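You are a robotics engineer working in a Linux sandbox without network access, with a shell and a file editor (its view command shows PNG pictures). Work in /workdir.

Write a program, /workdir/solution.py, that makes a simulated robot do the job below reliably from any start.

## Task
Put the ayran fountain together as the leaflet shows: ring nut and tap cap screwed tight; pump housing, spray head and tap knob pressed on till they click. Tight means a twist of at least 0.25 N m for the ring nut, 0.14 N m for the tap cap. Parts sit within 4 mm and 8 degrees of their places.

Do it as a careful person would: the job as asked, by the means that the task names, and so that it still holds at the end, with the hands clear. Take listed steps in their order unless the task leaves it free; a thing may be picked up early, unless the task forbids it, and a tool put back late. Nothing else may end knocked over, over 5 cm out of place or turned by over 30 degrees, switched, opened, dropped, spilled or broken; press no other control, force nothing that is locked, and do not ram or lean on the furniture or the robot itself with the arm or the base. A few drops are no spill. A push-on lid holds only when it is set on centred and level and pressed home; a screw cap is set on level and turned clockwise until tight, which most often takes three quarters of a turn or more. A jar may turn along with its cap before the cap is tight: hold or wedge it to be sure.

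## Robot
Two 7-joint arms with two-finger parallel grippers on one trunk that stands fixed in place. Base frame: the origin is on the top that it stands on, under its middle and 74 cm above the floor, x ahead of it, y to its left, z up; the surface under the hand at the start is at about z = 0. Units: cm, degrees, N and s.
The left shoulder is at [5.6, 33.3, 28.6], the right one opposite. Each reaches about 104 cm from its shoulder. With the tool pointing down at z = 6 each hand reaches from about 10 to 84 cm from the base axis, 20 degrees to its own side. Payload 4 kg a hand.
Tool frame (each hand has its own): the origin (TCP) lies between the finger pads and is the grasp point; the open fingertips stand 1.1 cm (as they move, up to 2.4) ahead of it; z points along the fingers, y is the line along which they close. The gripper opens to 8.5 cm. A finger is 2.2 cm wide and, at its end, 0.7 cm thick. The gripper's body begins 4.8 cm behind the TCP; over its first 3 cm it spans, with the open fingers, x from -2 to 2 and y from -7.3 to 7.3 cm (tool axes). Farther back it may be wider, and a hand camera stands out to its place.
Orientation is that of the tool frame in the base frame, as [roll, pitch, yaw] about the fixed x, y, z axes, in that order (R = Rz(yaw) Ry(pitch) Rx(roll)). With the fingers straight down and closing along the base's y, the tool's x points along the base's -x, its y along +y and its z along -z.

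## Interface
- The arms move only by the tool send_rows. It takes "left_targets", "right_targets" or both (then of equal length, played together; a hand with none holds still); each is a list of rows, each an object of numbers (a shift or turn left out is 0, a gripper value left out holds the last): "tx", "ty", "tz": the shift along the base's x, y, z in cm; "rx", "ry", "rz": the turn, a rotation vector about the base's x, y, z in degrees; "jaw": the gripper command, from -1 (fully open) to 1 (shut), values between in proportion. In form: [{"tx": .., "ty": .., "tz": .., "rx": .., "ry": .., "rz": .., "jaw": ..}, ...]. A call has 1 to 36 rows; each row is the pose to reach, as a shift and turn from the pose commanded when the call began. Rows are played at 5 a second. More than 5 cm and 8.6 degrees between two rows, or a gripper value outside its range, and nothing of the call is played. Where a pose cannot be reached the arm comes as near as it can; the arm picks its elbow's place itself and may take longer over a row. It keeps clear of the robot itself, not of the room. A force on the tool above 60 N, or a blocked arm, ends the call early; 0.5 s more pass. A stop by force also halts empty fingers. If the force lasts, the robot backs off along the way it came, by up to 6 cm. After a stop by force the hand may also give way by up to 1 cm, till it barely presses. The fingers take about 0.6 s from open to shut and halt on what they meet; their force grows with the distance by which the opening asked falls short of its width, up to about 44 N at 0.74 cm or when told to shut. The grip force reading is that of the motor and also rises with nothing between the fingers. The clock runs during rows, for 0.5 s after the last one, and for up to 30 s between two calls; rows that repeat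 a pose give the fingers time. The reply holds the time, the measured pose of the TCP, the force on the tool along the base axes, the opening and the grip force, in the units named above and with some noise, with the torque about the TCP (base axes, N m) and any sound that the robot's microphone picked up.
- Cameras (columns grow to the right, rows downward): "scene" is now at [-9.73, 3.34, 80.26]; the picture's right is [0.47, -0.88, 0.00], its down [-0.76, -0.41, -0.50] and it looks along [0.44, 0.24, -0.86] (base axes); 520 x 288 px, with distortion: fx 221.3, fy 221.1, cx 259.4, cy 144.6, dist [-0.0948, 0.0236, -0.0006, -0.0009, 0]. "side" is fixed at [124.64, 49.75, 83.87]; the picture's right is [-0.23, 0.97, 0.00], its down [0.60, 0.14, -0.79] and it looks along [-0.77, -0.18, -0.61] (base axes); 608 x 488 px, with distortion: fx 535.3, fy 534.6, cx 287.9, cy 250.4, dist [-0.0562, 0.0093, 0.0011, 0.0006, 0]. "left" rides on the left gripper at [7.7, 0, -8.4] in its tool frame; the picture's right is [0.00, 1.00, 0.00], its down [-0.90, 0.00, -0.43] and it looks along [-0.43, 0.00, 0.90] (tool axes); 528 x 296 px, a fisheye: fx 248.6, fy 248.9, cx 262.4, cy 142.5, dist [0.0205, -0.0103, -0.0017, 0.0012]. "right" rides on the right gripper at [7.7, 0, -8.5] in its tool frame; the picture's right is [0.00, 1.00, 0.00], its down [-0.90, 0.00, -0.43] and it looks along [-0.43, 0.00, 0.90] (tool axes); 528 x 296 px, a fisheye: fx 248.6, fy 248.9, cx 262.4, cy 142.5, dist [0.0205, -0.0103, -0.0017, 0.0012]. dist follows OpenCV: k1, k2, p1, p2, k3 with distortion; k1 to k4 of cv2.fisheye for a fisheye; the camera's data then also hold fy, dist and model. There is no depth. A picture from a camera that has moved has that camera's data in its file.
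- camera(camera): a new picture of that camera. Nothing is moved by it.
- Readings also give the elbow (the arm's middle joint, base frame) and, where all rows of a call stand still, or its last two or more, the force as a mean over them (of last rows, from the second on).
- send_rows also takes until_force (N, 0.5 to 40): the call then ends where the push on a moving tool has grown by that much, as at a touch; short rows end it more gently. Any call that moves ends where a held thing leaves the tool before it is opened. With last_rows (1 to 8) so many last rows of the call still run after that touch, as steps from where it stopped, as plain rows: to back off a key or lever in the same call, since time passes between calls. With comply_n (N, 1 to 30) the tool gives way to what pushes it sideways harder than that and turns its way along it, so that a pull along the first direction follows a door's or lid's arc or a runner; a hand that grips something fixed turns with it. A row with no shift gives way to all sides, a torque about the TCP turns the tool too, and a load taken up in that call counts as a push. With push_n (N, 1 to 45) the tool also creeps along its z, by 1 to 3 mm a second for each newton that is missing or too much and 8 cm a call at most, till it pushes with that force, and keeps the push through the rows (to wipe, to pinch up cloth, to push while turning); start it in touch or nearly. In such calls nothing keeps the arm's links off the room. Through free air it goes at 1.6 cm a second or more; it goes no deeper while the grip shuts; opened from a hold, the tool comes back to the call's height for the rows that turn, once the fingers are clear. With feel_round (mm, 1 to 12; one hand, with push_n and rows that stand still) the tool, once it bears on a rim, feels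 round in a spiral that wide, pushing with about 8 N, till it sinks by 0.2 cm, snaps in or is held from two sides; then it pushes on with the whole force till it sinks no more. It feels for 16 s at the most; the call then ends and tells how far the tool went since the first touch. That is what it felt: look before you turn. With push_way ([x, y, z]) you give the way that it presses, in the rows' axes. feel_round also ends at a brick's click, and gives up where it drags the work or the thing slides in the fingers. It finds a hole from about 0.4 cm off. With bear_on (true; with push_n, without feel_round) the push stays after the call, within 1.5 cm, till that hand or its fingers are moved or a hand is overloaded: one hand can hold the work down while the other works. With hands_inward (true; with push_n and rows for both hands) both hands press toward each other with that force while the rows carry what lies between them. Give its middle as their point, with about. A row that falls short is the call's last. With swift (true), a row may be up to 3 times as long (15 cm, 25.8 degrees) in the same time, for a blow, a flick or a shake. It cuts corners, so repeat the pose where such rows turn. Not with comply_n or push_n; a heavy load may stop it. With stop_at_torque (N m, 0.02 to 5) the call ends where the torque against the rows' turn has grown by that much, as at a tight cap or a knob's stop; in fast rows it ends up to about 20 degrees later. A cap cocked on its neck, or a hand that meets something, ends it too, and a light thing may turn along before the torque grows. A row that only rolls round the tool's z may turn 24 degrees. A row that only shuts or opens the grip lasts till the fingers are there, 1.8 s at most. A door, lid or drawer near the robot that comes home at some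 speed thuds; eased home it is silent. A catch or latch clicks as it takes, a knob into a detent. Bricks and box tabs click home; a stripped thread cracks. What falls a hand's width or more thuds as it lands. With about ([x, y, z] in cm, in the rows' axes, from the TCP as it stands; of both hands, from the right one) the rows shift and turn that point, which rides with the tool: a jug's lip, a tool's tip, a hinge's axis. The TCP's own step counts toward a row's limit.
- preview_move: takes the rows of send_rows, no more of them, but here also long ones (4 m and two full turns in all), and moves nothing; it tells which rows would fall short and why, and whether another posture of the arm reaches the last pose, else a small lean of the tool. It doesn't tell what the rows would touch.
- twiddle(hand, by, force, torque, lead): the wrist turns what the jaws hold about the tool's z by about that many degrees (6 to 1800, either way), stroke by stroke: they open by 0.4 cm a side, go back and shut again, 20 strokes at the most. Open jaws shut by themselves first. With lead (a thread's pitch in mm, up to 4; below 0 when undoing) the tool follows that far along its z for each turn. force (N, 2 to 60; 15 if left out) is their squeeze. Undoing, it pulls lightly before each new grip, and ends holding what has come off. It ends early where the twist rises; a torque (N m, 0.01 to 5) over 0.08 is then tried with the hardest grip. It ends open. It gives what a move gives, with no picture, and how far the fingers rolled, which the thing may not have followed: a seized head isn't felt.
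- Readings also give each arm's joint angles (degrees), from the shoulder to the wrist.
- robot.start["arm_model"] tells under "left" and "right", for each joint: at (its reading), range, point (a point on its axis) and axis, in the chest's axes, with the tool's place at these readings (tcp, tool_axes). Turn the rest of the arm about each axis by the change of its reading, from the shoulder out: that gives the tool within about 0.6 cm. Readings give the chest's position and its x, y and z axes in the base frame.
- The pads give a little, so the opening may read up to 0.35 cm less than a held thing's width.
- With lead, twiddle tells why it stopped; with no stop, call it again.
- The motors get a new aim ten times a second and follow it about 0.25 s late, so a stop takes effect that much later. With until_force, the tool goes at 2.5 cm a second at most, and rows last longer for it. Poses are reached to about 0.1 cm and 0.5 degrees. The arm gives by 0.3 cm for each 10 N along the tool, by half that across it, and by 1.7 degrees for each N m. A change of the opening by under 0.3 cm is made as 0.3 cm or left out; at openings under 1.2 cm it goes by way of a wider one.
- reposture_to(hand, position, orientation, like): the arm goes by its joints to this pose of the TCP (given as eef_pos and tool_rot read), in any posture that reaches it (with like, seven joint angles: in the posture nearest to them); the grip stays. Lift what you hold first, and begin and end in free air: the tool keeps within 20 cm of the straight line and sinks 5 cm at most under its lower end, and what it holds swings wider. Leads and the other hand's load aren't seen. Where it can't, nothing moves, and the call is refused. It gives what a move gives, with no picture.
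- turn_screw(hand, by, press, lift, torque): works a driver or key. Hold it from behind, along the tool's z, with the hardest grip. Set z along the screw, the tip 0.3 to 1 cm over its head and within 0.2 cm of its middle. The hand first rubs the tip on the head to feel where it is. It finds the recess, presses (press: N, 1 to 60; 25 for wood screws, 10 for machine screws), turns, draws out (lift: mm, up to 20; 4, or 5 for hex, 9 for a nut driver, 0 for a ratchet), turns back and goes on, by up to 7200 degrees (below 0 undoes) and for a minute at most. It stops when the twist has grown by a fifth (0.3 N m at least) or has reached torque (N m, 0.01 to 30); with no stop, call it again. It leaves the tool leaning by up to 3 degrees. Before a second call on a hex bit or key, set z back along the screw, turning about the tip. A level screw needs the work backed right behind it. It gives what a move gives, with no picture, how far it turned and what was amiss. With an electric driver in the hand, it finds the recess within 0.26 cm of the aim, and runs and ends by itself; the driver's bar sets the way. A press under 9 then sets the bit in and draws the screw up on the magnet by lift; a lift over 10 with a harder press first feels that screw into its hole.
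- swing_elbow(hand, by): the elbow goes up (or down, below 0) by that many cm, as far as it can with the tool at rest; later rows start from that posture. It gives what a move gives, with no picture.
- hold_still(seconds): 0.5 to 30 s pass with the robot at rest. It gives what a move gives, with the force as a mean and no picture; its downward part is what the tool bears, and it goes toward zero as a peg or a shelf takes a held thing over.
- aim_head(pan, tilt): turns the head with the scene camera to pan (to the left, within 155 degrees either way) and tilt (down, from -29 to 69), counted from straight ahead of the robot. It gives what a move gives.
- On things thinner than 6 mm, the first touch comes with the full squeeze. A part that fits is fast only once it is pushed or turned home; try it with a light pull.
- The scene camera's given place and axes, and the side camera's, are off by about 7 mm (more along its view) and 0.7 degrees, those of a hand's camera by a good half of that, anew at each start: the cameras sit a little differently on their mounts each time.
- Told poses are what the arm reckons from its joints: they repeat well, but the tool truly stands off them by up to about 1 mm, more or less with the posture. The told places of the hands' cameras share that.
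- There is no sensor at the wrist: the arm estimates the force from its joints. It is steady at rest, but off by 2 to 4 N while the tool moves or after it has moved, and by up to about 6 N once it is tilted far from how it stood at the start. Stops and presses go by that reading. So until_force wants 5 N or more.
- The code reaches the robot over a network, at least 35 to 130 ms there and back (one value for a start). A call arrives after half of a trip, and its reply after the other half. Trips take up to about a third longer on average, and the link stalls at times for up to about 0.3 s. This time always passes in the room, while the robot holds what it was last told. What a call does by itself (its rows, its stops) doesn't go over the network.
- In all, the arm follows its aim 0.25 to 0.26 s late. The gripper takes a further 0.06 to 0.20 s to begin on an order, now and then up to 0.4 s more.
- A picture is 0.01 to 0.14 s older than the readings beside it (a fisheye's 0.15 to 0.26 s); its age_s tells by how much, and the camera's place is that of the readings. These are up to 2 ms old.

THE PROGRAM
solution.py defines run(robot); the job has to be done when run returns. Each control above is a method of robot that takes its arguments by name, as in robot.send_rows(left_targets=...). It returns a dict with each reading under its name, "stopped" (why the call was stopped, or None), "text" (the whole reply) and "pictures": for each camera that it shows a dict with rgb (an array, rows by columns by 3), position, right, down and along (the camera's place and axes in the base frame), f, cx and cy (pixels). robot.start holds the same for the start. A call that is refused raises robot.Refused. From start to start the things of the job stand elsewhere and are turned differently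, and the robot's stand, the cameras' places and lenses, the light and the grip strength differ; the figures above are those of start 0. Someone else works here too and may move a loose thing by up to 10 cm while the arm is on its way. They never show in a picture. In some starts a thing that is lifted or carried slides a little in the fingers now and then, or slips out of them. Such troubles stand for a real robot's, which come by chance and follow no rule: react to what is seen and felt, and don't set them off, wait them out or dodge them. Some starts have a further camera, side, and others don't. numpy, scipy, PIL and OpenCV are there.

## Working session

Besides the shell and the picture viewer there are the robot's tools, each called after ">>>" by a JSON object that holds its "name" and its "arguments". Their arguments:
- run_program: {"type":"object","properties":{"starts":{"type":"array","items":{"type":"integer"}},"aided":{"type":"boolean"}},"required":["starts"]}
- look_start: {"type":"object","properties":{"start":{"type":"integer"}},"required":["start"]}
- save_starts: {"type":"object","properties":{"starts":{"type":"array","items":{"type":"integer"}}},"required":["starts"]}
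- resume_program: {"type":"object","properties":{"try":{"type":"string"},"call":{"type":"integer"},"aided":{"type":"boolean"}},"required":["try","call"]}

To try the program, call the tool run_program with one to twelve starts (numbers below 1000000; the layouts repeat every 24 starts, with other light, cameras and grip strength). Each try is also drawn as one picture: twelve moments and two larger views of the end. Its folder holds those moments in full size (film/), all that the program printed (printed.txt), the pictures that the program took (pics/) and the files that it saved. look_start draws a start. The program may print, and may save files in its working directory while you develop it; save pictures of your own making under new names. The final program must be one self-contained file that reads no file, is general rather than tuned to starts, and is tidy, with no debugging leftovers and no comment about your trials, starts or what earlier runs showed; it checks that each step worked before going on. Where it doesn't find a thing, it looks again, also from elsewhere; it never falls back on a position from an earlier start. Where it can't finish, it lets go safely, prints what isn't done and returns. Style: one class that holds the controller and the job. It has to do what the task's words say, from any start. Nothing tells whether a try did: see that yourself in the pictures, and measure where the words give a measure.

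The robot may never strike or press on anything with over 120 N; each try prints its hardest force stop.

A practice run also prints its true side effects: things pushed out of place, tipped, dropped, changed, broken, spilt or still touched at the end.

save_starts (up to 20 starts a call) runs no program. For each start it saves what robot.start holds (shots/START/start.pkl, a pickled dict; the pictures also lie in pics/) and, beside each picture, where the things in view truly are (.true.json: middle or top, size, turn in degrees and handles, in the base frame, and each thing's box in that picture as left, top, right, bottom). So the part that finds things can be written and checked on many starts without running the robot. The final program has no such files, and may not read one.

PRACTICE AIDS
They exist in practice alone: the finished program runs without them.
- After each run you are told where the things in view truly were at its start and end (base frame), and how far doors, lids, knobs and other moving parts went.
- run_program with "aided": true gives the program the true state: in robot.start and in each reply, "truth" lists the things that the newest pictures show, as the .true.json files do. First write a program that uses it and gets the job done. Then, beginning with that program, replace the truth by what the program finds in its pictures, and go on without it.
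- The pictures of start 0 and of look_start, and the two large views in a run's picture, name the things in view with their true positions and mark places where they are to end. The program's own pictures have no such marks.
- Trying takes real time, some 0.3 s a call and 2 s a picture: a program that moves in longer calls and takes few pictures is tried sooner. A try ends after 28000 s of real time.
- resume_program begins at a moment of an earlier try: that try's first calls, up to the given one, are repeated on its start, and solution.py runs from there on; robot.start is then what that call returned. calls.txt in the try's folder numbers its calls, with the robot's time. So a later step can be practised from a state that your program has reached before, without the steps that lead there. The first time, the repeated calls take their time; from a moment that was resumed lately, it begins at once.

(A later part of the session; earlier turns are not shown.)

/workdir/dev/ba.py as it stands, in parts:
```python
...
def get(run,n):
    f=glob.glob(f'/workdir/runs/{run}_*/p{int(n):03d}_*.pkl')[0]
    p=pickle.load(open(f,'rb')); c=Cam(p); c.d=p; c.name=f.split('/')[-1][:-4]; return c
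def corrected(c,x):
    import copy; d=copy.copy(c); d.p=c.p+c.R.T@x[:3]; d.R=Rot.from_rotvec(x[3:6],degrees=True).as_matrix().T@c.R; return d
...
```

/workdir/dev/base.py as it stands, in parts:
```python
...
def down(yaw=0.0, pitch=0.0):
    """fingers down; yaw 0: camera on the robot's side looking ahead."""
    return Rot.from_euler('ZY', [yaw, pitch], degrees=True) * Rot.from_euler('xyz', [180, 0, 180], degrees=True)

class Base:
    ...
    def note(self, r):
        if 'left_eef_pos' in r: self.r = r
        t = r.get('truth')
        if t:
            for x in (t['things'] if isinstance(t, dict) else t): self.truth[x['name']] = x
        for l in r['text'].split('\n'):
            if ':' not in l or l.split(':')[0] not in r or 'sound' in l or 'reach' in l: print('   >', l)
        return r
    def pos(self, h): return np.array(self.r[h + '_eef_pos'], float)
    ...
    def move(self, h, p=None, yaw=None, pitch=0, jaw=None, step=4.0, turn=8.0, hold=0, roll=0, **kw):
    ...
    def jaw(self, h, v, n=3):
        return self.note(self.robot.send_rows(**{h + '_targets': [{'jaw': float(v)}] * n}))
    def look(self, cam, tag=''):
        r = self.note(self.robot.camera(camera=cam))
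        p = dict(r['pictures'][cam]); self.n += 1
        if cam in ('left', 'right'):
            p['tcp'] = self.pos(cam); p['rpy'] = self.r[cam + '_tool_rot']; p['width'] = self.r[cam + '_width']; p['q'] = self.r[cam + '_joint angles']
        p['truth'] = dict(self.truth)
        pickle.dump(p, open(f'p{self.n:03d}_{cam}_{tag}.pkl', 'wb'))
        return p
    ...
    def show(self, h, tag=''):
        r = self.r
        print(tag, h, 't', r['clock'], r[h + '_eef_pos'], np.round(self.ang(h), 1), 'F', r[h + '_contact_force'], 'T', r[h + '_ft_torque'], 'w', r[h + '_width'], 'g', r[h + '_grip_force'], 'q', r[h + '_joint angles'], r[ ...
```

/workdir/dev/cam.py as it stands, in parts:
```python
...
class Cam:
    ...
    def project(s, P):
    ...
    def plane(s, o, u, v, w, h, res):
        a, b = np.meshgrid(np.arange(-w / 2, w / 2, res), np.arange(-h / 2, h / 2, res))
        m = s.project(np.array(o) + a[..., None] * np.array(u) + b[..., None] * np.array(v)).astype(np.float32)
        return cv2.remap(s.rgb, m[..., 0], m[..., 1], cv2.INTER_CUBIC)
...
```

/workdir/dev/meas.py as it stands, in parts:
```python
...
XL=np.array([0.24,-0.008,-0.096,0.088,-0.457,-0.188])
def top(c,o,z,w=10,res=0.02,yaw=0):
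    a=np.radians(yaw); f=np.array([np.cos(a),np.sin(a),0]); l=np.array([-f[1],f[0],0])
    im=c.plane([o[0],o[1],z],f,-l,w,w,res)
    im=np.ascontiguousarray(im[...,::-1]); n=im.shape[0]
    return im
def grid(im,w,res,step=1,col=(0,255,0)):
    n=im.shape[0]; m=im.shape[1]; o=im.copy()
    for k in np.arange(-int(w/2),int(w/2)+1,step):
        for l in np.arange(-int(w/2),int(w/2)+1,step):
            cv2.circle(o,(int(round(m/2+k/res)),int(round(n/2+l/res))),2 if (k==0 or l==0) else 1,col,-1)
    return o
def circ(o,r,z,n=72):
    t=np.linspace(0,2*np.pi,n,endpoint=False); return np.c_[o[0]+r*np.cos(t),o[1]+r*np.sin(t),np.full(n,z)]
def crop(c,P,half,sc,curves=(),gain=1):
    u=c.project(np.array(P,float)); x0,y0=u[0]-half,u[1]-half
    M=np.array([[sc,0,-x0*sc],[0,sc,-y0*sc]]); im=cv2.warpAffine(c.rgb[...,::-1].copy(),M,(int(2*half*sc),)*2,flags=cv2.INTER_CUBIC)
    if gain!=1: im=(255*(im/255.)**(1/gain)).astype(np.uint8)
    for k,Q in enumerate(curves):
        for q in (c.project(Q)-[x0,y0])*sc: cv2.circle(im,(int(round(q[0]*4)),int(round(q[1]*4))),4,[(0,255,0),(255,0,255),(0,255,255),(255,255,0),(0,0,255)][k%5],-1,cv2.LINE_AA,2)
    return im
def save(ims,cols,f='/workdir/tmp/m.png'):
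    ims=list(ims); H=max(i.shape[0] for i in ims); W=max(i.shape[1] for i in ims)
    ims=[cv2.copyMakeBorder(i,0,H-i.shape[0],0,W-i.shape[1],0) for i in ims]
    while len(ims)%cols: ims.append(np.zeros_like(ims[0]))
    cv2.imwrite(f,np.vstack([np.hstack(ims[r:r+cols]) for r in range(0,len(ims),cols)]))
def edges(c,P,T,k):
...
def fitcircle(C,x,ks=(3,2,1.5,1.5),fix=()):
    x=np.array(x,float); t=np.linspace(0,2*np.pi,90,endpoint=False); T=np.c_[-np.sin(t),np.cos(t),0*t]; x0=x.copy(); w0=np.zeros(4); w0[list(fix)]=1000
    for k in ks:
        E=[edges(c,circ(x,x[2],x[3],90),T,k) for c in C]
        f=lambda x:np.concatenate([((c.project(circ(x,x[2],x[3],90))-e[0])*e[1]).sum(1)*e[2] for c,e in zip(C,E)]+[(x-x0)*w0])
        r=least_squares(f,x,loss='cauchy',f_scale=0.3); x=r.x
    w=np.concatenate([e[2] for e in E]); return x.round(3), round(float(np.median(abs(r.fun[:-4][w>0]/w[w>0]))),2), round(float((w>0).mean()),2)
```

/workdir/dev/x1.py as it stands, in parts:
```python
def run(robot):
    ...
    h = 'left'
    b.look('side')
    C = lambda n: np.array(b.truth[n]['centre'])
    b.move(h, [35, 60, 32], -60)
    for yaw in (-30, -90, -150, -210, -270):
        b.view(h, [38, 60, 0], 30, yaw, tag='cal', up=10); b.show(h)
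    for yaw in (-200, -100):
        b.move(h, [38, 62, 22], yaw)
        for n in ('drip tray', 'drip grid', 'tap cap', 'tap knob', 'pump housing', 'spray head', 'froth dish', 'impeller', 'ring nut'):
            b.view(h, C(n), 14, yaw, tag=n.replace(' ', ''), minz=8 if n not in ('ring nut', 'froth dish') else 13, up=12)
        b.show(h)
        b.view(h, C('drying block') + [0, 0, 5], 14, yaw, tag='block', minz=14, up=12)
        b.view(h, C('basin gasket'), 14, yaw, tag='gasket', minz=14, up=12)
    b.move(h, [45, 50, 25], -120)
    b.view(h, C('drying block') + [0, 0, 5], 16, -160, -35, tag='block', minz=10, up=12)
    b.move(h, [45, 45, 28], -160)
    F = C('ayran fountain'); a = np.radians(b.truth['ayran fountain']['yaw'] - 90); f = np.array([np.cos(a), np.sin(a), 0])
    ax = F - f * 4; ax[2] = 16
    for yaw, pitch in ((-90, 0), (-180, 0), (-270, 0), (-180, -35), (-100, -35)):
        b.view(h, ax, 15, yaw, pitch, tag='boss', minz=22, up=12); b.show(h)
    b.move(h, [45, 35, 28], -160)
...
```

View /workdir/tmp/m.png

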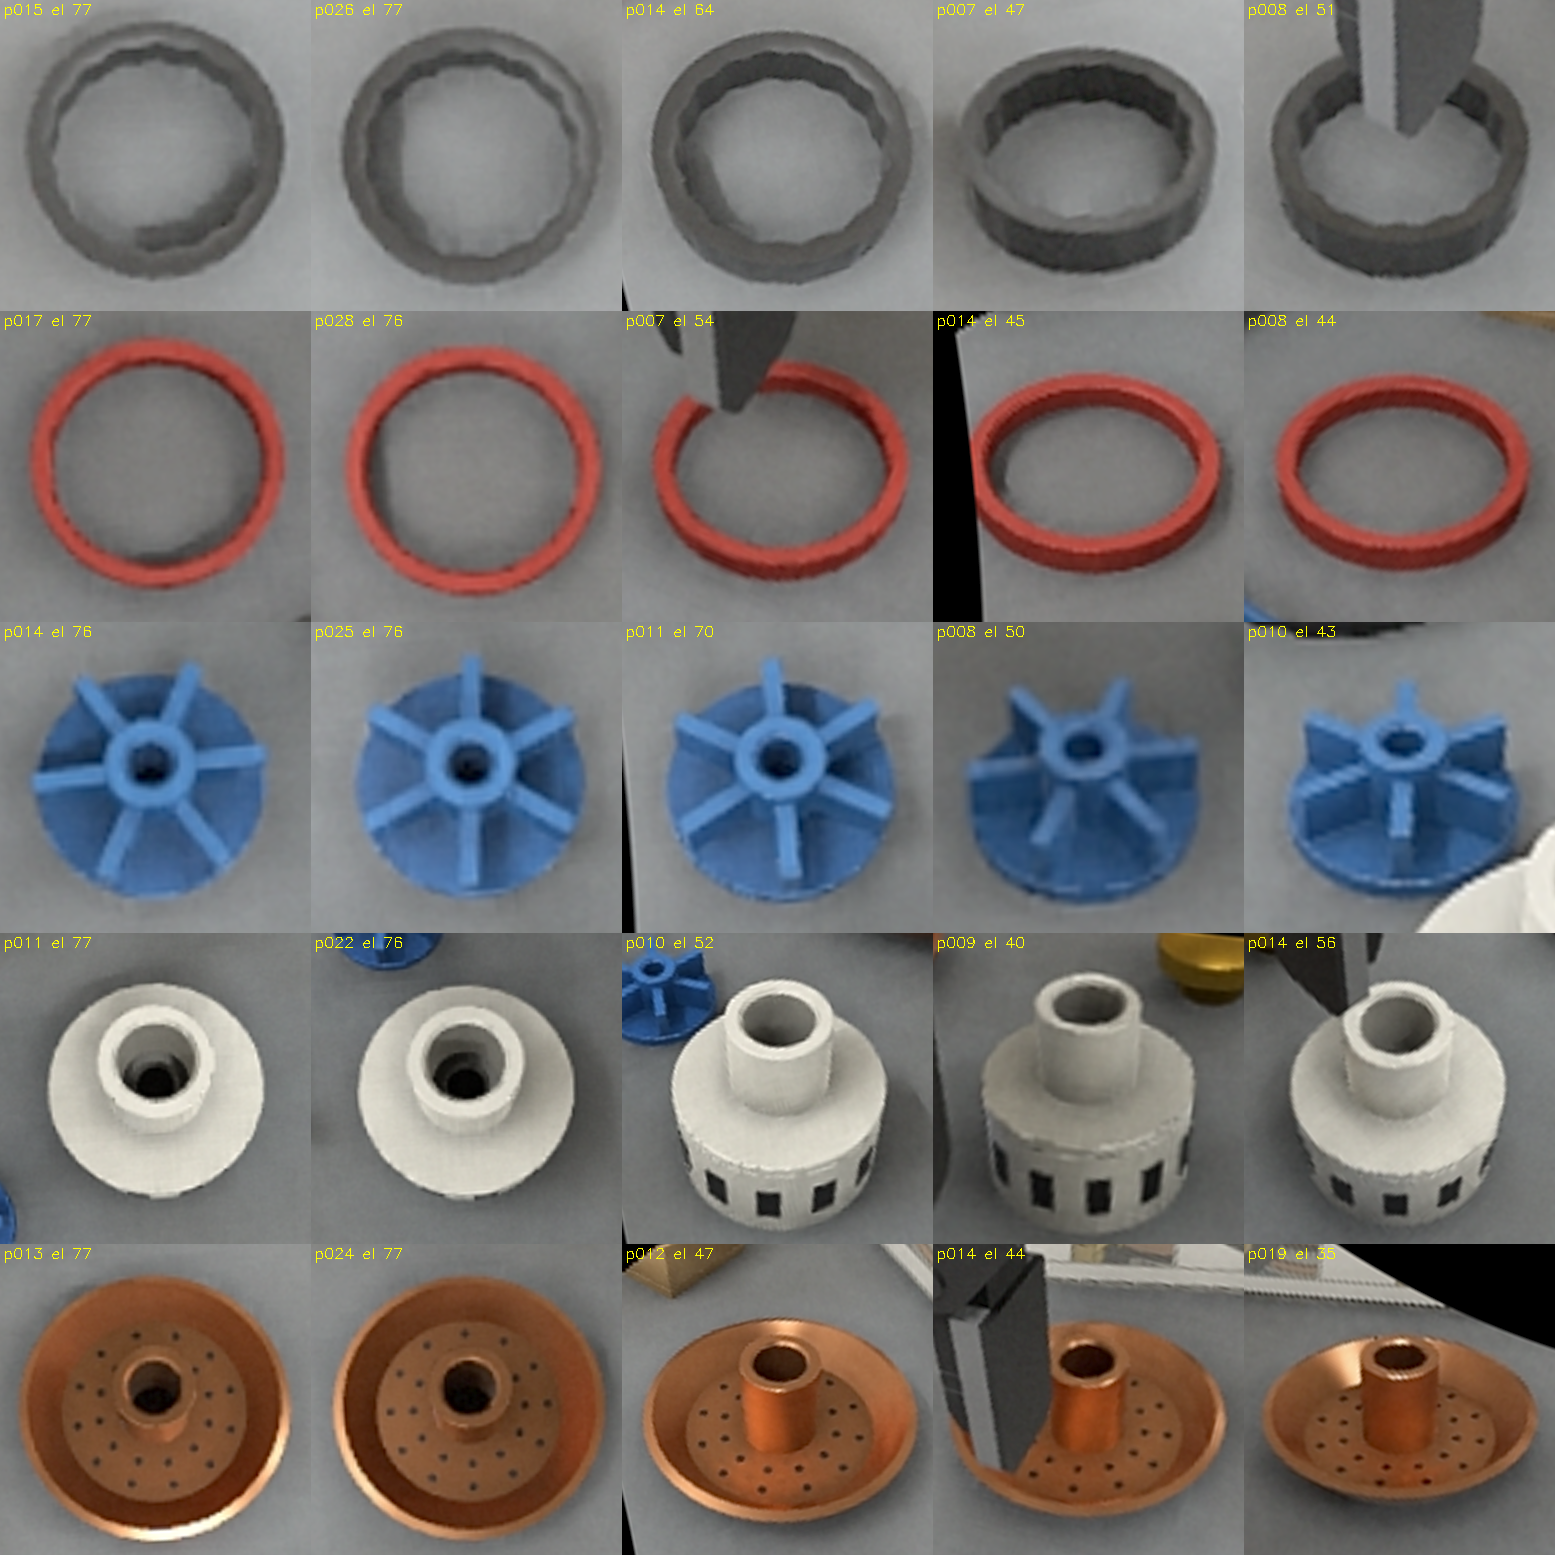

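```bash
cd /workdir; cat > tmp/d.py <<'E'
import sys; sys.path.insert(0,'dev')
from meas import *
G=lambda *n:[corrected(get('004',i),XL) for i in n]
T=get('004',8).d['truth']
def row(n,ids,half=3.6,gain=1.3):
    c0=np.array(T[n]['centre']); o=[]
    for c in G(*ids):
        d=np.linalg.norm(c.p-c0); ax=(c0-c.p)/d; u=np.cross(ax,[0,0,1]); u/=np.linalg.norm(u); v=np.cross(ax,u)
        im=np.ascontiguousarray(c.plane(c0,u,v,2*half,2*half,2*half/311)[:311,:311,::-1]); im=(255*(im/255.)**(1/gain)).astype(np.uint8)
        cv2.putText(im,f'{c.name[:4]} el {np.degrees(np.arcsin(-ax[2])):.0f}',(3,14),0,0.5,(0,255,255),1); o.append(im)
    return o
ims=row('spray head',(12,23,11,9,21),2.6)+row('tap cap',(9,20,8,7,22),2.4)+row('tap knob',(10,21,11,9,14),2,1.8)+row('riser tube',(16,27,29,15,13),6,1)+row('tap piston',(16,27,29,14,13),5,1)
save(ims,5)
def F(n,ids,rz):
    c=T[n]['centre']
    for r,z in rz: print(n,c[:2],(r,z),fitcircle(G(*ids),[c[0],c[1],r,z],ks=(2,1.5,1.5,1.2)))
F('ring nut',(15,26,14,25),[(2.95,1.5),(2.35,1.5)])
F('basin gasket',(17,28,15,26,14),[(2.9,.8),(2.4,.8)])
F('impeller',(14,25,11,22,8),[(1.9,.3),(.7,1.7),(.36,1.7)])
F('pump housing',(11,22,10,21,14),[(2.7,3.2),(1.25,5.25),(.9,5.25)])
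F('froth dish',(13,24,12,23),[(4.6,1.8),(3.1,.3),(1.25,3.4),(.87,3.4)])
F('spray head',(12,23,11,22),[(2,1.8)])
F('tap cap',(9,20,8,22),[(1.65,1.6),(.5,1.6)])
F('tap knob',(10,21),[(1.2,1.6)])
F('riser tube',(16,27,29,15),[(.8,11),(.6,11),(1.3,3.2)])
F('tap piston',(16,27,13),[(.4,8.7),(.7,3.2)])
E
python3 tmp/d.py
```

```text
ring nut [38.5, 55.3] (2.95, 1.5) (array([38.403, 55.323,  2.92 ,  1.501]), 0.25, 0.93)
ring nut [38.5, 55.3] (2.35, 1.5) (array([38.406, 55.325,  2.381,  1.447]), 0.36, 0.92)
basin gasket [38.8, 45.9] (2.9, 0.8) (array([38.723, 45.993,  2.872,  0.843]), 0.22, 0.96)
basin gasket [38.8, 45.9] (2.4, 0.8) (array([38.748, 46.006,  2.461,  0.786]), 0.24, 0.99)
impeller [39.0, 63.2] (1.9, 0.3) (array([38.924, 63.147,  1.904,  0.291]), 0.36, 0.9)
impeller [39.0, 63.2] (0.7, 1.7) (array([38.939, 63.147,  0.694,  1.658]), 0.21, 0.99)
impeller [39.0, 63.2] (0.36, 1.7) (array([38.945, 63.16 ,  0.344,  1.589]), 0.18, 0.98)
pump housing [38.0, 70.0] (2.7, 3.2) (array([37.98 , 70.007,  2.697,  2.996]), 0.27, 0.95)
pump housing [38.0, 70.0] (1.25, 5.25) (array([37.989, 70.012,  1.241,  5.212]), 0.25, 0.97)
pump housing [38.0, 70.0] (0.9, 5.25) (array([37.976, 70.006,  0.839,  5.142]), 0.2, 0.99)
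froth dish [27.2, 61.7] (4.6, 1.8) (array([27.127, 61.673,  4.589,  1.398]), 0.17, 0.99)
froth dish [27.2, 61.7] (3.1, 0.3) (array([27.116, 61.673,  3.295,  0.307]), 0.2, 0.81)
froth dish [27.2, 61.7] (1.25, 3.4) (array([27.126, 61.684,  1.302,  3.382]), 0.24, 0.94)
froth dish [27.2, 61.7] (0.87, 3.4) (array([27.14 , 61.683,  0.842,  3.323]), 0.21, 1.0)
spray head [30.2, 75.5] (2, 1.8) (array([30.112, 75.502,  1.991,  1.957]), 0.21, 0.97)
tap cap [50.8, 69.2] (1.65, 1.6) (array([50.793, 69.176,  1.588,  1.57 ]), 0.27, 0.99)
tap cap [50.8, 69.2] (0.5, 1.6) (array([50.805, 69.188,  0.477,  1.452]), 0.27, 0.93)
tap knob [39.7, 81.1] (1.2, 1.6) (array([39.675, 81.056,  1.21 ,  1.536]), 0.17, 0.99)
riser tube [29.2, 44.2] (0.8, 11) (array([29.176, 44.266,  0.79 , 10.929]), 0.31, 0.97)
riser tube [29.2, 44.2] (0.6, 11) (array([29.166, 44.251,  0.586, 11.035]), 0.28, 0.94)
riser tube [29.2, 44.2] (1.3, 3.2) (array([29.102, 44.104,  1.135,  2.888]), 0.5, 0.63)
tap piston [26.9, 49.3] (0.4, 8.7) (array([26.839, 49.331,  0.416,  8.641]), 0.15, 0.98)
tap piston [26.9, 49.3] (0.7, 3.2) (array([26.778, 49.297,  0.714,  3.238]), 0.34, 0.72)
```

View /workdir/tmp/m.png

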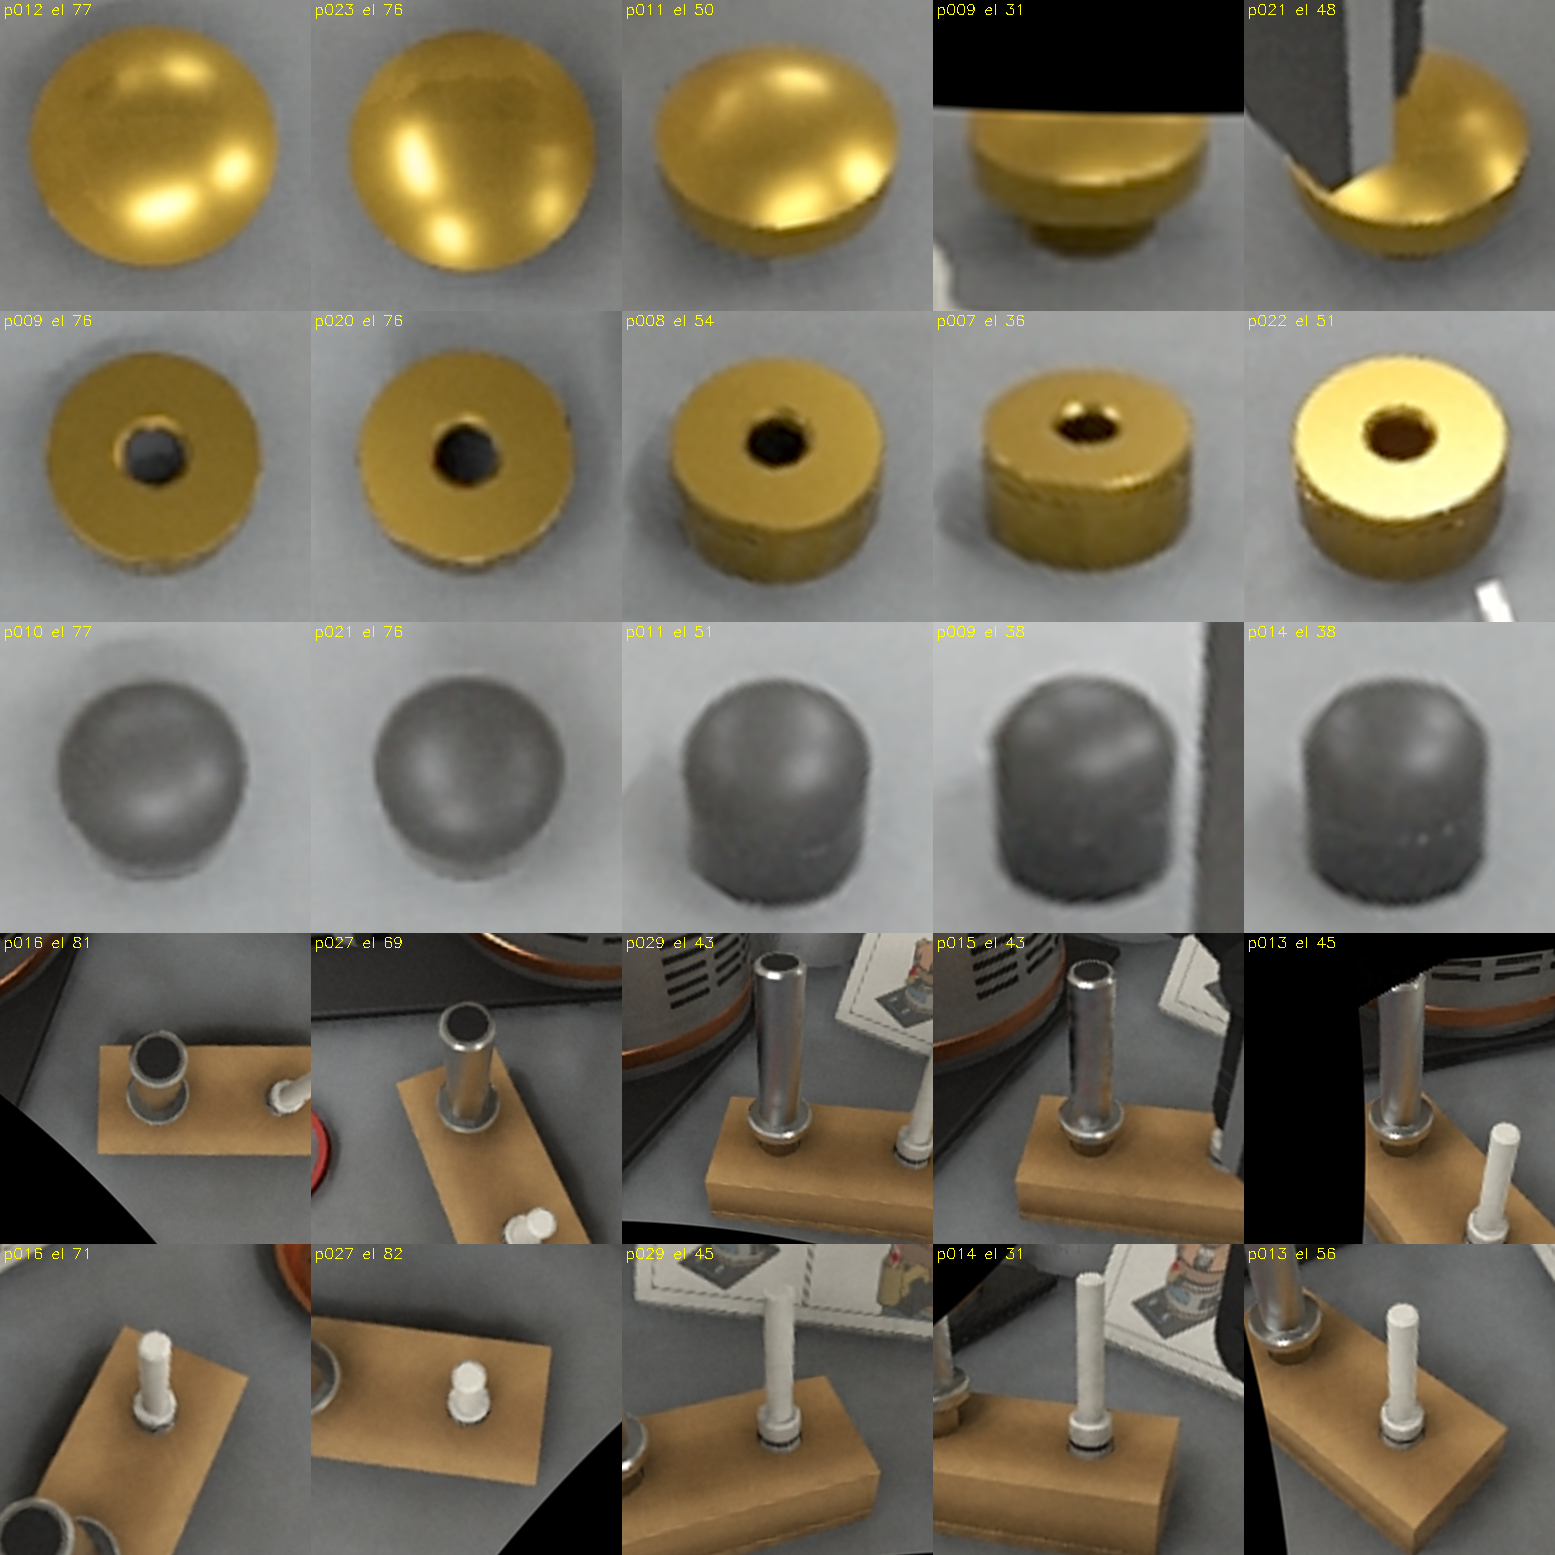

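```bash
cd /workdir; cat > tmp/d.py <<'E'
import sys; sys.path.insert(0,'dev')
from meas import *
C0=[get('004',i) for i in range(38,44)]
a=np.radians(-13); f=np.array([np.cos(a),np.sin(a)]); ax=np.array([36.9,-1.9])-2.8*f
t=np.linspace(0,2*np.pi,90,endpoint=False); T=np.c_[-np.sin(t),np.cos(t),0*t]
x=np.r_[np.zeros(6),ax,ax+14.6*f, 10.5,6,2.4,.3,1.2,5.4,0.75,5.4]; x0=x.copy()
def curves(x): return [circ(x[6:8],x[10],x[11],90),circ(x[6:8],x[12],x[13],90),circ(x[8:10],x[14],x[15],90),circ(x[8:10],x[16],x[17],90)]
for k in (7,5,3,2,2,1.5,1.5):
    E=[[edges(corrected(c,x),P,T,k) for P in curves(x)] for c in C0]
    use=(0,1) if k>3 else (0,1,2,3)
    def F(x):
        Q=curves(x); return np.concatenate([((corrected(c,x).project(Q[j])-e[j][0])*e[j][1]).sum(1)*e[j][2] for c,e in zip(C0,E) for j in use]+[(x-x0)*1,[(x[11]-6)*100]])
    x=least_squares(F,x,loss='cauchy',f_scale=k/4).x
    print(x.round(2))
np.save('tmp/xr.npy',x)
C=[corrected(c,x) for c in C0]
ims=[crop(c,[*x[8:10],4],50,3.9,[q[::3] for q in curves(x)]) for c in (C[1],C[3],C[4],C[5])]
ims+=[grid(top(c,x[6:8]+13*f,5.4,8,0.0205,-13),8,0.0205) for c in (C[1],C[3],C[4],C[5])]
l=np.array([-f[1],f[0]])
ims+=[grid(top(c,x[6:8]+s*11*l,5.0,8,0.0205,-13),8,0.0205) for c,s in ((C[0],1),(C[2],1),(C[0],-1),(C[2],-1))]
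CL=[corrected(get('004',i),XL) for i in (35,36,37,30)]
ims+=[grid(top(c,x[6:8]+11*l,5.0,8,0.0205,-13),8,0.0205) for c in CL[:3]]
c=C[5]; im=np.ascontiguousarray(c.plane([*(x[6:8]+13*f),3],[*f,0],[0,0,-1],8,8,0.0205)[...,::-1]); ims.append(grid(im,8,0.0205))
save(ims,4)
print((x[8:10]-x[6:8]),np.linalg.norm(x[8:10]-x[6:8]),(np.array([36.9,-1.9])-x[6:8])@f)
E
python3 tmp/d.py
```

```text
[-0.06  0.35 -0.67  0.97  0.24 -0.49 34.2  -1.35 48.4  -4.55 10.32  5.75
  2.41  0.07  1.2   5.4   0.75  5.4 ]
[-8.00e-02  3.40e-01 -7.20e-01  9.90e-01  2.60e-01 -6.10e-01  3.42e+01
 -1.37e+00  4.84e+01 -4.55e+00  1.03e+01  5.71e+00  2.43e+00  3.00e-02
  1.20e+00  5.40e+00  7.50e-01  5.40e+00]
[-0.3   0.17 -0.49  0.81  0.72 -0.71 34.21 -1.39 48.57 -4.42 10.23  5.58
  2.42 -0.14  1.12  5.41  0.74  5.43]
[-3.600e-01  4.000e-02 -4.800e-01  5.400e-01  8.400e-01 -6.100e-01
  3.422e+01 -1.390e+00  4.862e+01 -4.410e+00  1.018e+01  5.650e+00
  2.420e+00 -1.400e-01  1.130e+00  5.370e+00  7.500e-01  5.360e+00]
[-0.36  0.   -0.58  0.39  0.81 -0.55 34.23 -1.39 48.65 -4.42 10.18  5.76
  2.42 -0.05  1.13  5.41  0.76  5.4 ]
[-3.400e-01 -2.000e-02 -6.200e-01  2.900e-01  7.700e-01 -4.800e-01
  3.423e+01 -1.390e+00  4.865e+01 -4.440e+00  1.017e+01  5.800e+00
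  2.420e+00 -0.000e+00  1.150e+00  5.520e+00  7.600e-01  5.410e+00]
[-3.000e-01 -2.000e-02 -7.000e-01  2.400e-01  6.500e-01 -3.500e-01
  3.423e+01 -1.380e+00  4.865e+01 -4.470e+00  1.018e+01  5.860e+00
  2.420e+00  8.000e-02  1.160e+00  5.630e+00  7.700e-01  5.430e+00]
[14.42152212 -3.09086455] 14.749025182435476 2.718077163809857
```

View /workdir/tmp/m.png

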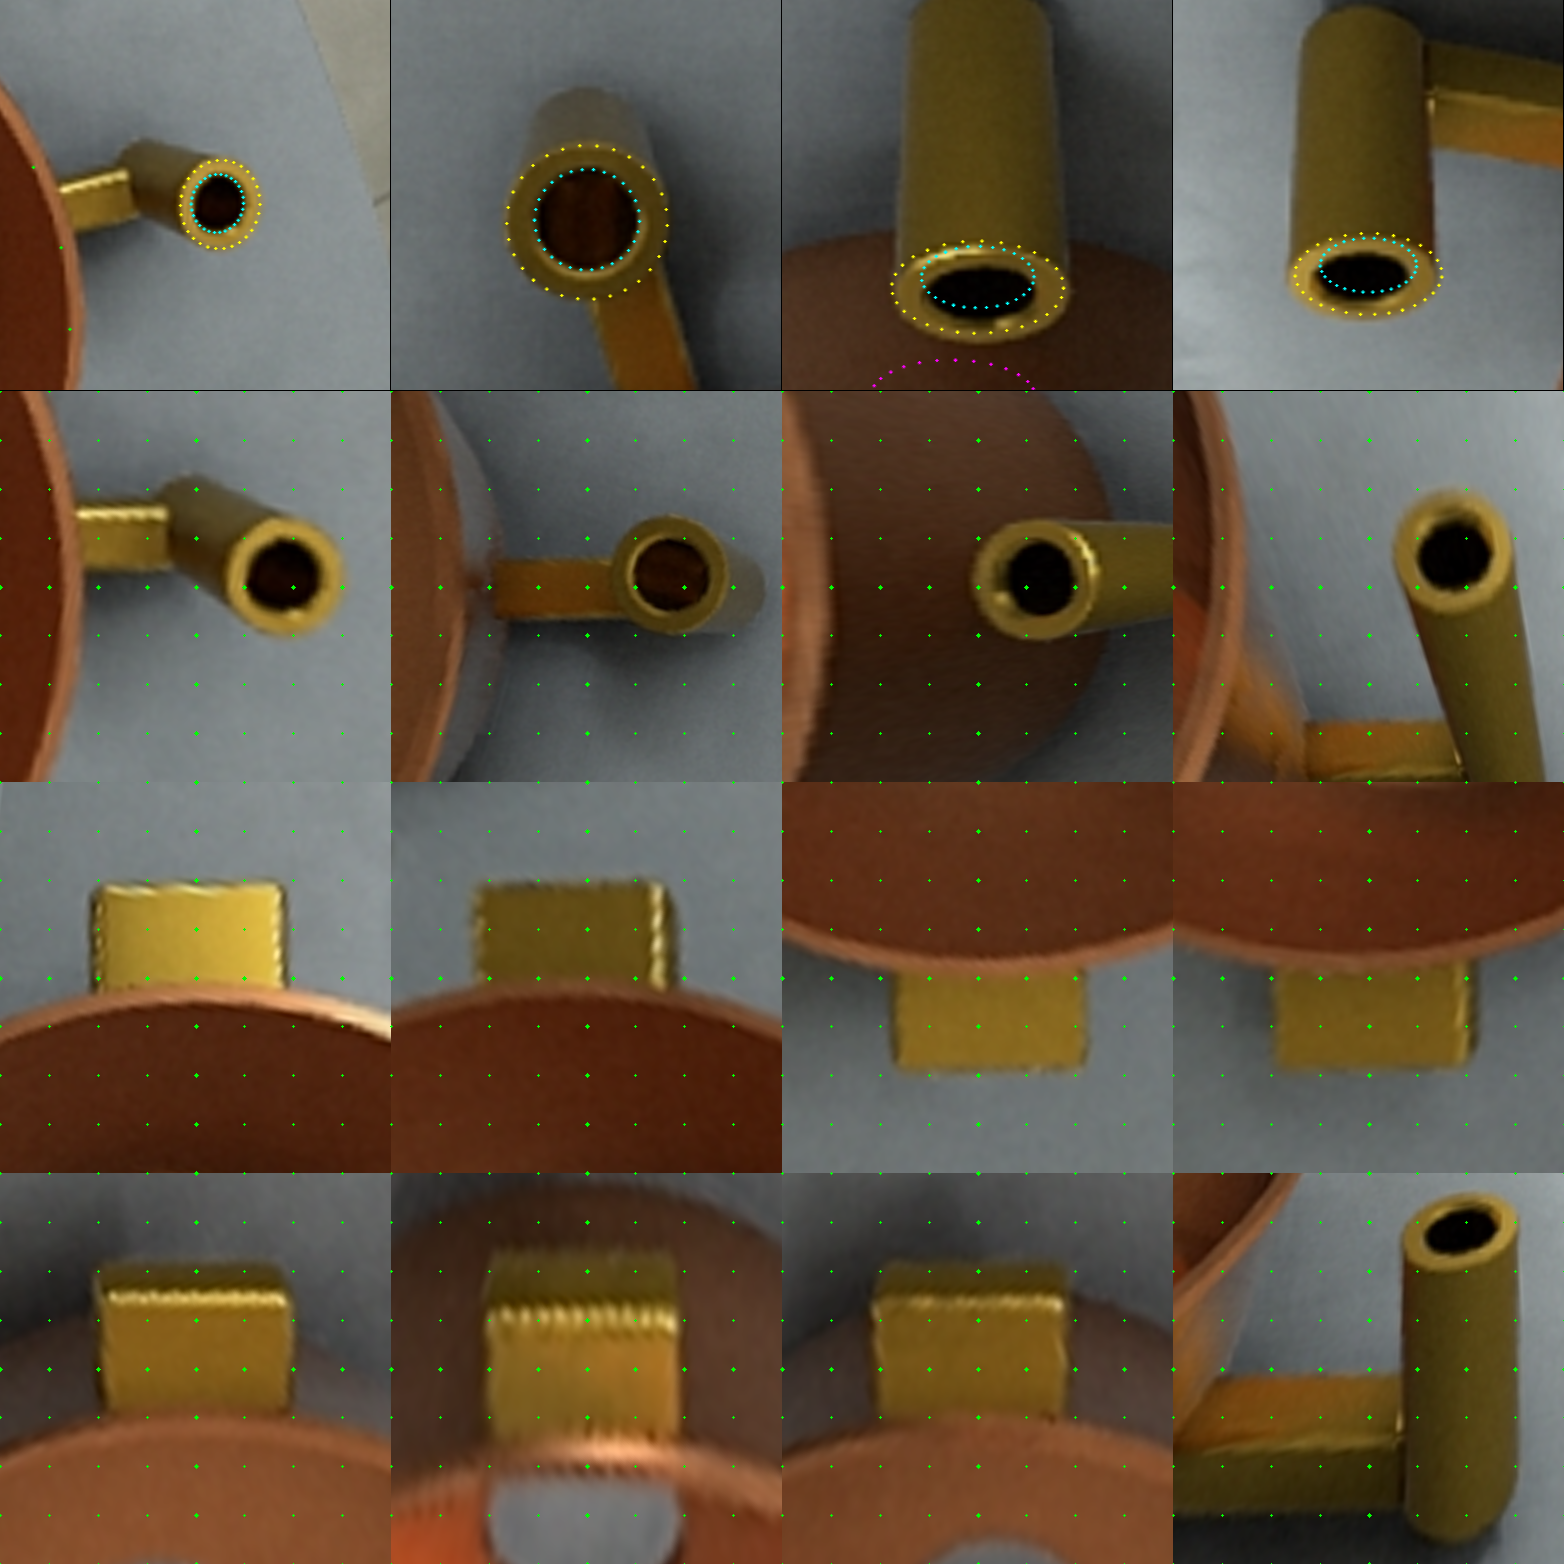

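```bash
cd /workdir; sed -i "s/if ':' not in l or l.split/if l != 'taken' and (':' not in l or l.split/; s/or 'reach' in l: print/or 'reach' in l): print/" dev/base.py; cat >> dev/base.py <<'E'

def tip(w): return 1.1 + np.sqrt(5.75**2 - (3.7 - (8.53 - w) / 2)**2) - 4.4
def J(w): return 1 - 2 * w / 8.5
def U(a): return np.array([np.cos(np.radians(a)), np.sin(np.radians(a)), 0])
Z = np.array([0, 0, 1.0])
def both(b, pl, pr, dyaw=0, jaw=None, step=2.0, **kw):
    dl, dr = np.array(pl) - b.pos('left'), np.array(pr) - b.pos('right')
    n = int(max(1, np.ceil(max(np.linalg.norm(dl), np.linalg.norm(dr)) / step), np.ceil(abs(dyaw) / 4)))
    mk = lambda d: [dict(zip(('tx', 'ty', 'tz', 'rz'), map(float, np.r_[d, dyaw] * i / n)), **({} if jaw is None else {'jaw': jaw})) for i in range(1, n + 1)]
    return b.note(b.robot.send_rows(left_targets=mk(dl), right_targets=mk(dr), **kw))
E
cat > dev/x1.py <<'E'
def run(robot):
    b = Base(robot); h = 'left'
    AX = np.array([23.085, 27.413, 0]); FA = 7.0
    def tr(n): t = b.truth[n]; print('   truth', n, t['centre'], t['yaw'], t['tilt'], t['foot_top_z']); return t
    b.move('right', [48, 5, 22], -270, -30)
    b.move(h, [45, 52, 25], -173)
    for w in (7, 5, 3, 1.6): b.jaw(h, J(w)); b.show(h, f'jaw{w}')
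    for n, off, top, depth, seat in (('drip tray', 4.35, 2.2, 0.4, 1.0), ('drip grid', 3.88, 2.0, 0.65, 2.4)):
        b.look(h, n); t = tr(n); c = np.array(t['centre']); c[2] = 0; a = t['yaw'] - 90
        R = down(a - 180, -18)
        g = c + U(a + 90) * off * (1 if n == 'drip grid' else -1) + Z * (top - depth) - R.apply([0, 0, 2.42])
        b.move(h, g + Z * 8, a - 180, -18, jaw=J(1.8), hold=1); b.look(h, 'above')
        t = tr(n); c = np.array(t['centre']); c[2] = 0; a = t['yaw'] - 90
        g = c + U(a + 90) * off * (1 if n == 'drip grid' else -1) + Z * (top - depth) - R.apply([0, 0, 2.42])
        b.move(h, g + Z * 2, a - 180, -18, hold=1); b.move(h, g, a - 180, -18, step=0.4, until_force=6); b.show(h, 'down')
        b.jaw(h, 1); b.show(h, 'grip'); b.look(h, 'grip'); tr(n)
        rel = Rot.from_euler('z', FA - a, degrees=True).apply(b.pos(h) - c)
        b.move(h, g + Z * 6, a - 180, -18, step=1.5); b.show(h, 'up')
        p = AX + U(FA) * 14.6 + Z * seat + rel
        b.move(h, p + Z * 5, FA - 180, -18, hold=1, step=2); b.look(h, 'hover'); tr(n)
        b.move(h, p + Z * 1.5, FA - 180, -18, step=1); b.show(h, 'near')
        b.move(h, p - Z * 0.6, FA - 180, -18, step=0.1, until_force=6); b.show(h, f'set {p.round(2)}')
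        b.look(h, 'set'); b.look('right'); tr(n)
        b.jaw(h, J(1.4)); b.show(h, 'open')
        b.move(h, b.pos(h) + R.apply([0, 0, -5]), FA - 180, -18, step=1); b.move(h, b.pos(h) + U(FA) * 5 + Z * 8, FA - 180, -18, jaw=-1); b.look(h, 'done'); tr(n)
        b.move(h, [48, 55, 18], -173)
    # gasket
    c = np.array([38.73, 46.0, 0]); yaw = -130
    b.move(h, c + Z * 16, yaw, jaw=J(7)); g = c + Z * (0.15 + tip(5.6))
    b.move(h, g + Z * 2, yaw, hold=1); b.move(h, g, yaw, step=0.4, until_force=6); b.show(h, 'down'); b.look(h, 'gasket')
    for w in (6.0, 5.6):
        b.jaw(h, J(w), 4); b.show(h, f'grip{w}'); b.look(h, 'grip')
    rel = b.pos(h) - c
    b.move(h, g + Z * 22, yaw, step=2); b.show(h, 'up'); b.look(h, 'up'); tr('basin gasket')
    p = AX + Z * 13.5 + rel
    b.move(h, p + Z * 7, yaw, hold=1); b.move(h, p + Z * 4, yaw, hold=1); b.look(h, 'hover'); tr('basin gasket')
    b.move(h, p - Z * 0.3, yaw, step=0.15, until_force=6); b.show(h, f'set {p.round(2)}'); b.look(h, 'set'); tr('basin gasket')
    b.jaw(h, J(7)); b.move(h, p + Z * 12, yaw); b.look(h, 'done'); tr('basin gasket')
E
cat dev/base.py dev/x1.py > solution.py
```

```text
(no output)
```

>>> {"name": "run_program", "arguments": {"starts": [7], "aided": true}}

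```text
start 7: the program ran to its end; ended at 89 s after 64 calls; force stops 0; side effects: none; picture: runs/005_start7/film.png
truly, at the start (base frame, cm): ayran fountain middle [27.6, 27.9, 9.4], turned 97.0 degrees; drip tray middle [47.3, 48.6, 1.1], turned 97.0 degrees; drip grid middle [47.4, 59.3, 1.0], turned 85.0 degrees; basin gasket middle [38.8, 45.9, 0.4], turned 81.0 degrees; copper basin middle [36.9, -1.9, 3.0], turned 77.0 degrees; impeller middle [39.0, 63.2, 0.9], turned 75.0 degrees; riser tube middle [29.2, 44.2, 5.8], turned 115.0 degrees; froth dish middle [27.2, 61.7, 1.7], turned 81.0 degrees; tap piston middle [26.9, 49.3, 4.6], turned 115.0 degrees; ring nut middle [38.5, 55.3, 0.8], turned 78.0 degrees; pump housing middle [38.0, 70.0, 2.6], turned 87.0 degrees; spray head middle [30.2, 75.5, 1.4], turned 65.0 degrees; tap cap middle [50.8, 69.2, 0.8], turned 115.0 degrees; tap knob middle [39.7, 81.1, 1.2], turned 100.0 degrees; leaflet middle [8.8, 62.4, 13.3], turned 84.0 degrees; drying block middle [28.0, 46.8, 1.4], turned 115.0 degrees
truly, at the end (base frame, cm): ayran fountain middle [27.6, 27.9, 9.4], turned 97.0 degrees; drip tray middle [37.9, 29.1, 2.3], turned 97.0 degrees; drip grid middle [37.6, 29.2, 4.0], turned 98.0 degrees; basin gasket middle [38.7, 46.0, 0.4], turned 81.0 degrees; copper basin middle [36.9, -1.9, 3.0], turned 77.0 degrees; impeller middle [39.0, 63.2, 0.9], turned 75.0 degrees; riser tube middle [29.2, 44.2, 5.8], turned 115.0 degrees; froth dish middle [27.2, 61.7, 1.7], turned 81.0 degrees; tap piston middle [26.9, 49.3, 4.6], turned 115.0 degrees; ring nut middle [38.5, 55.3, 0.8], turned 78.0 degrees; pump housing middle [38.0, 70.0, 2.6], turned 87.0 degrees; spray head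 middle [30.2, 75.5, 1.4], turned 65.0 degrees; tap cap middle [50.8, 69.2, 0.8], turned 115.0 degrees; tap knob middle [39.7, 81.1, 1.2], turned 100.0 degrees; drying block middle [28.0, 46.8, 1.4], turned 115.0 degrees; leaflet middle [8.8, 62.4, 13.3], turned 84.0 degrees
p left t 48.9 [48.39, 63.13, 3.65] [-185.1  -17.8   -0.2] F [1.4, 0.0, -0.8] T [-0.08, 0.05, -0.03] w 0.41 g 44.0 q [-25.9, 55.5, 7.1, 72.6, 5.1, 66.7, 33.2] 
   truth drip grid [47.4, 59.4, 1.0] 85.0 0 [0.0, 2.0]
up left t 50.6 [48.48, 63.12, 9.7] [-185.3  -18.     0.4] F [0.3, 0.5, -1.9] T [0.04, -0.12, -0.13] w 0.41 g 43.7 q [-26.2, 50.9, 6.9, 69.7, 5.1, 74.5, 34.5] 
   truth drip grid [37.6, 29.2, 8.4] 97.0 0 [7.4, 9.4]
near left t 56.1 [37.73, 33.14, 7.87] [-1.73e+02 -1.83e+01 -1.00e-01] F [0.6, 0.3, 7.6] T [-0.1, 0.23, 0.04] w 0.41 g 44.0 q [0.6, 34.4, 3.6, 111.6, -4.1, 52.5, -1.3] 
stopped: stopped in row 5 (left hand): the force on the tool changed by as much as was asked; the commanded pose now lies on the row's line, as far along as the tool got
set [37.75 33.14  6.05] left t 57.6 [37.71, 33.13, 7.69] [-172.9  -18.1   -0.3] F [0.8, -1.1, 0.4] T [0.15, -0.15, -0.13] w 0.41 g 44.1 q [0.7, 34.5, 3.6, 111.8, -4.1, 51.9, -1.4] stopped in row 5 (left hand): the force on the tool changed by as much as was asked; the commanded pose now lies on the row's line, as far along as the tool got
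   truth drip grid [37.5, 29.3, 5.1] 97.0 4 [3.9, 6.2]
open left t 59.4 [37.72, 33.15, 7.7] [-172.9  -18.2   -0.2] F [1.1, -1.1, 1.0] T [0.12, -0.11, -0.13] w 1.39 g 0.1 q [0.7, 34.5, 3.6, 111.8, -4.1, 52.0, -1.4] 
   truth drip grid [37.6, 29.2, 4.0] 98.0 11 [2.6, 5.4]
down left t 68.9 [38.78, 46.07, 2.16] [-1.302e+02 -2.000e-01  1.000e-01] F [0.7, -0.5, -1.5] T [0.16, 0.08, -0.06] w 7.01 g 0.1 q [-15.4, 35.9, 9.1, 124.5, -15.7, 20.7, -12.3] 
grip6.0 left t 70.6 [38.78, 46.07, 2.17] [-1.302e+02 -2.000e-01  1.000e-01] F [0.7, -0.5, -1.6] T [0.16, 0.09, -0.06] w 6.0 g 0.0 q [-15.4, 35.9, 9.1, 124.5, -15.6, 20.7, -12.3] 
grip5.6 left t 72.1 [38.78, 46.07, 2.16] [-1.302e+02 -2.000e-01  1.000e-01] F [0.7, -0.4, -1.6] T [0.15, 0.07, -0.06] w 5.64 g 1.5 q [-15.4, 35.9, 9.1, 124.5, -15.7, 20.7, -12.3] 
up left t 75.1 [38.74, 46.0, 24.15] [-130.1    0.     0.2] F [0.6, -1.8, -0.3] T [0.28, 0.0, -0.14] w 5.59 g 0.1 q [-6.8, 10.1, 17.9, 108.5, -3.7, 61.7, -23.7] 
   truth basin gasket [38.7, 46.0, 0.4] 81.0 0 [0.0, 0.8]
   truth basin gasket [38.7, 46.0, 0.4] 81.0 0 [0.0, 0.8]
set [23.14 27.48 15.66] left t 84.9 [23.2, 27.45, 15.43] [-1.298e+02  0.000e+00  1.000e-01] F [1.1, -1.3, 4.4] T [0.01, 0.23, 0.06] w 5.59 g 0.7 q [10.4, -2.6, -6.6, 142.9, -0.5, 39.6, -66.9] 
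   truth basin gasket [38.7, 46.0, 0.4] 81.0 0 [0.0, 0.8]
   truth basin gasket [38.7, 46.0, 0.4] 81.0 0 [0.0, 0.8]
```

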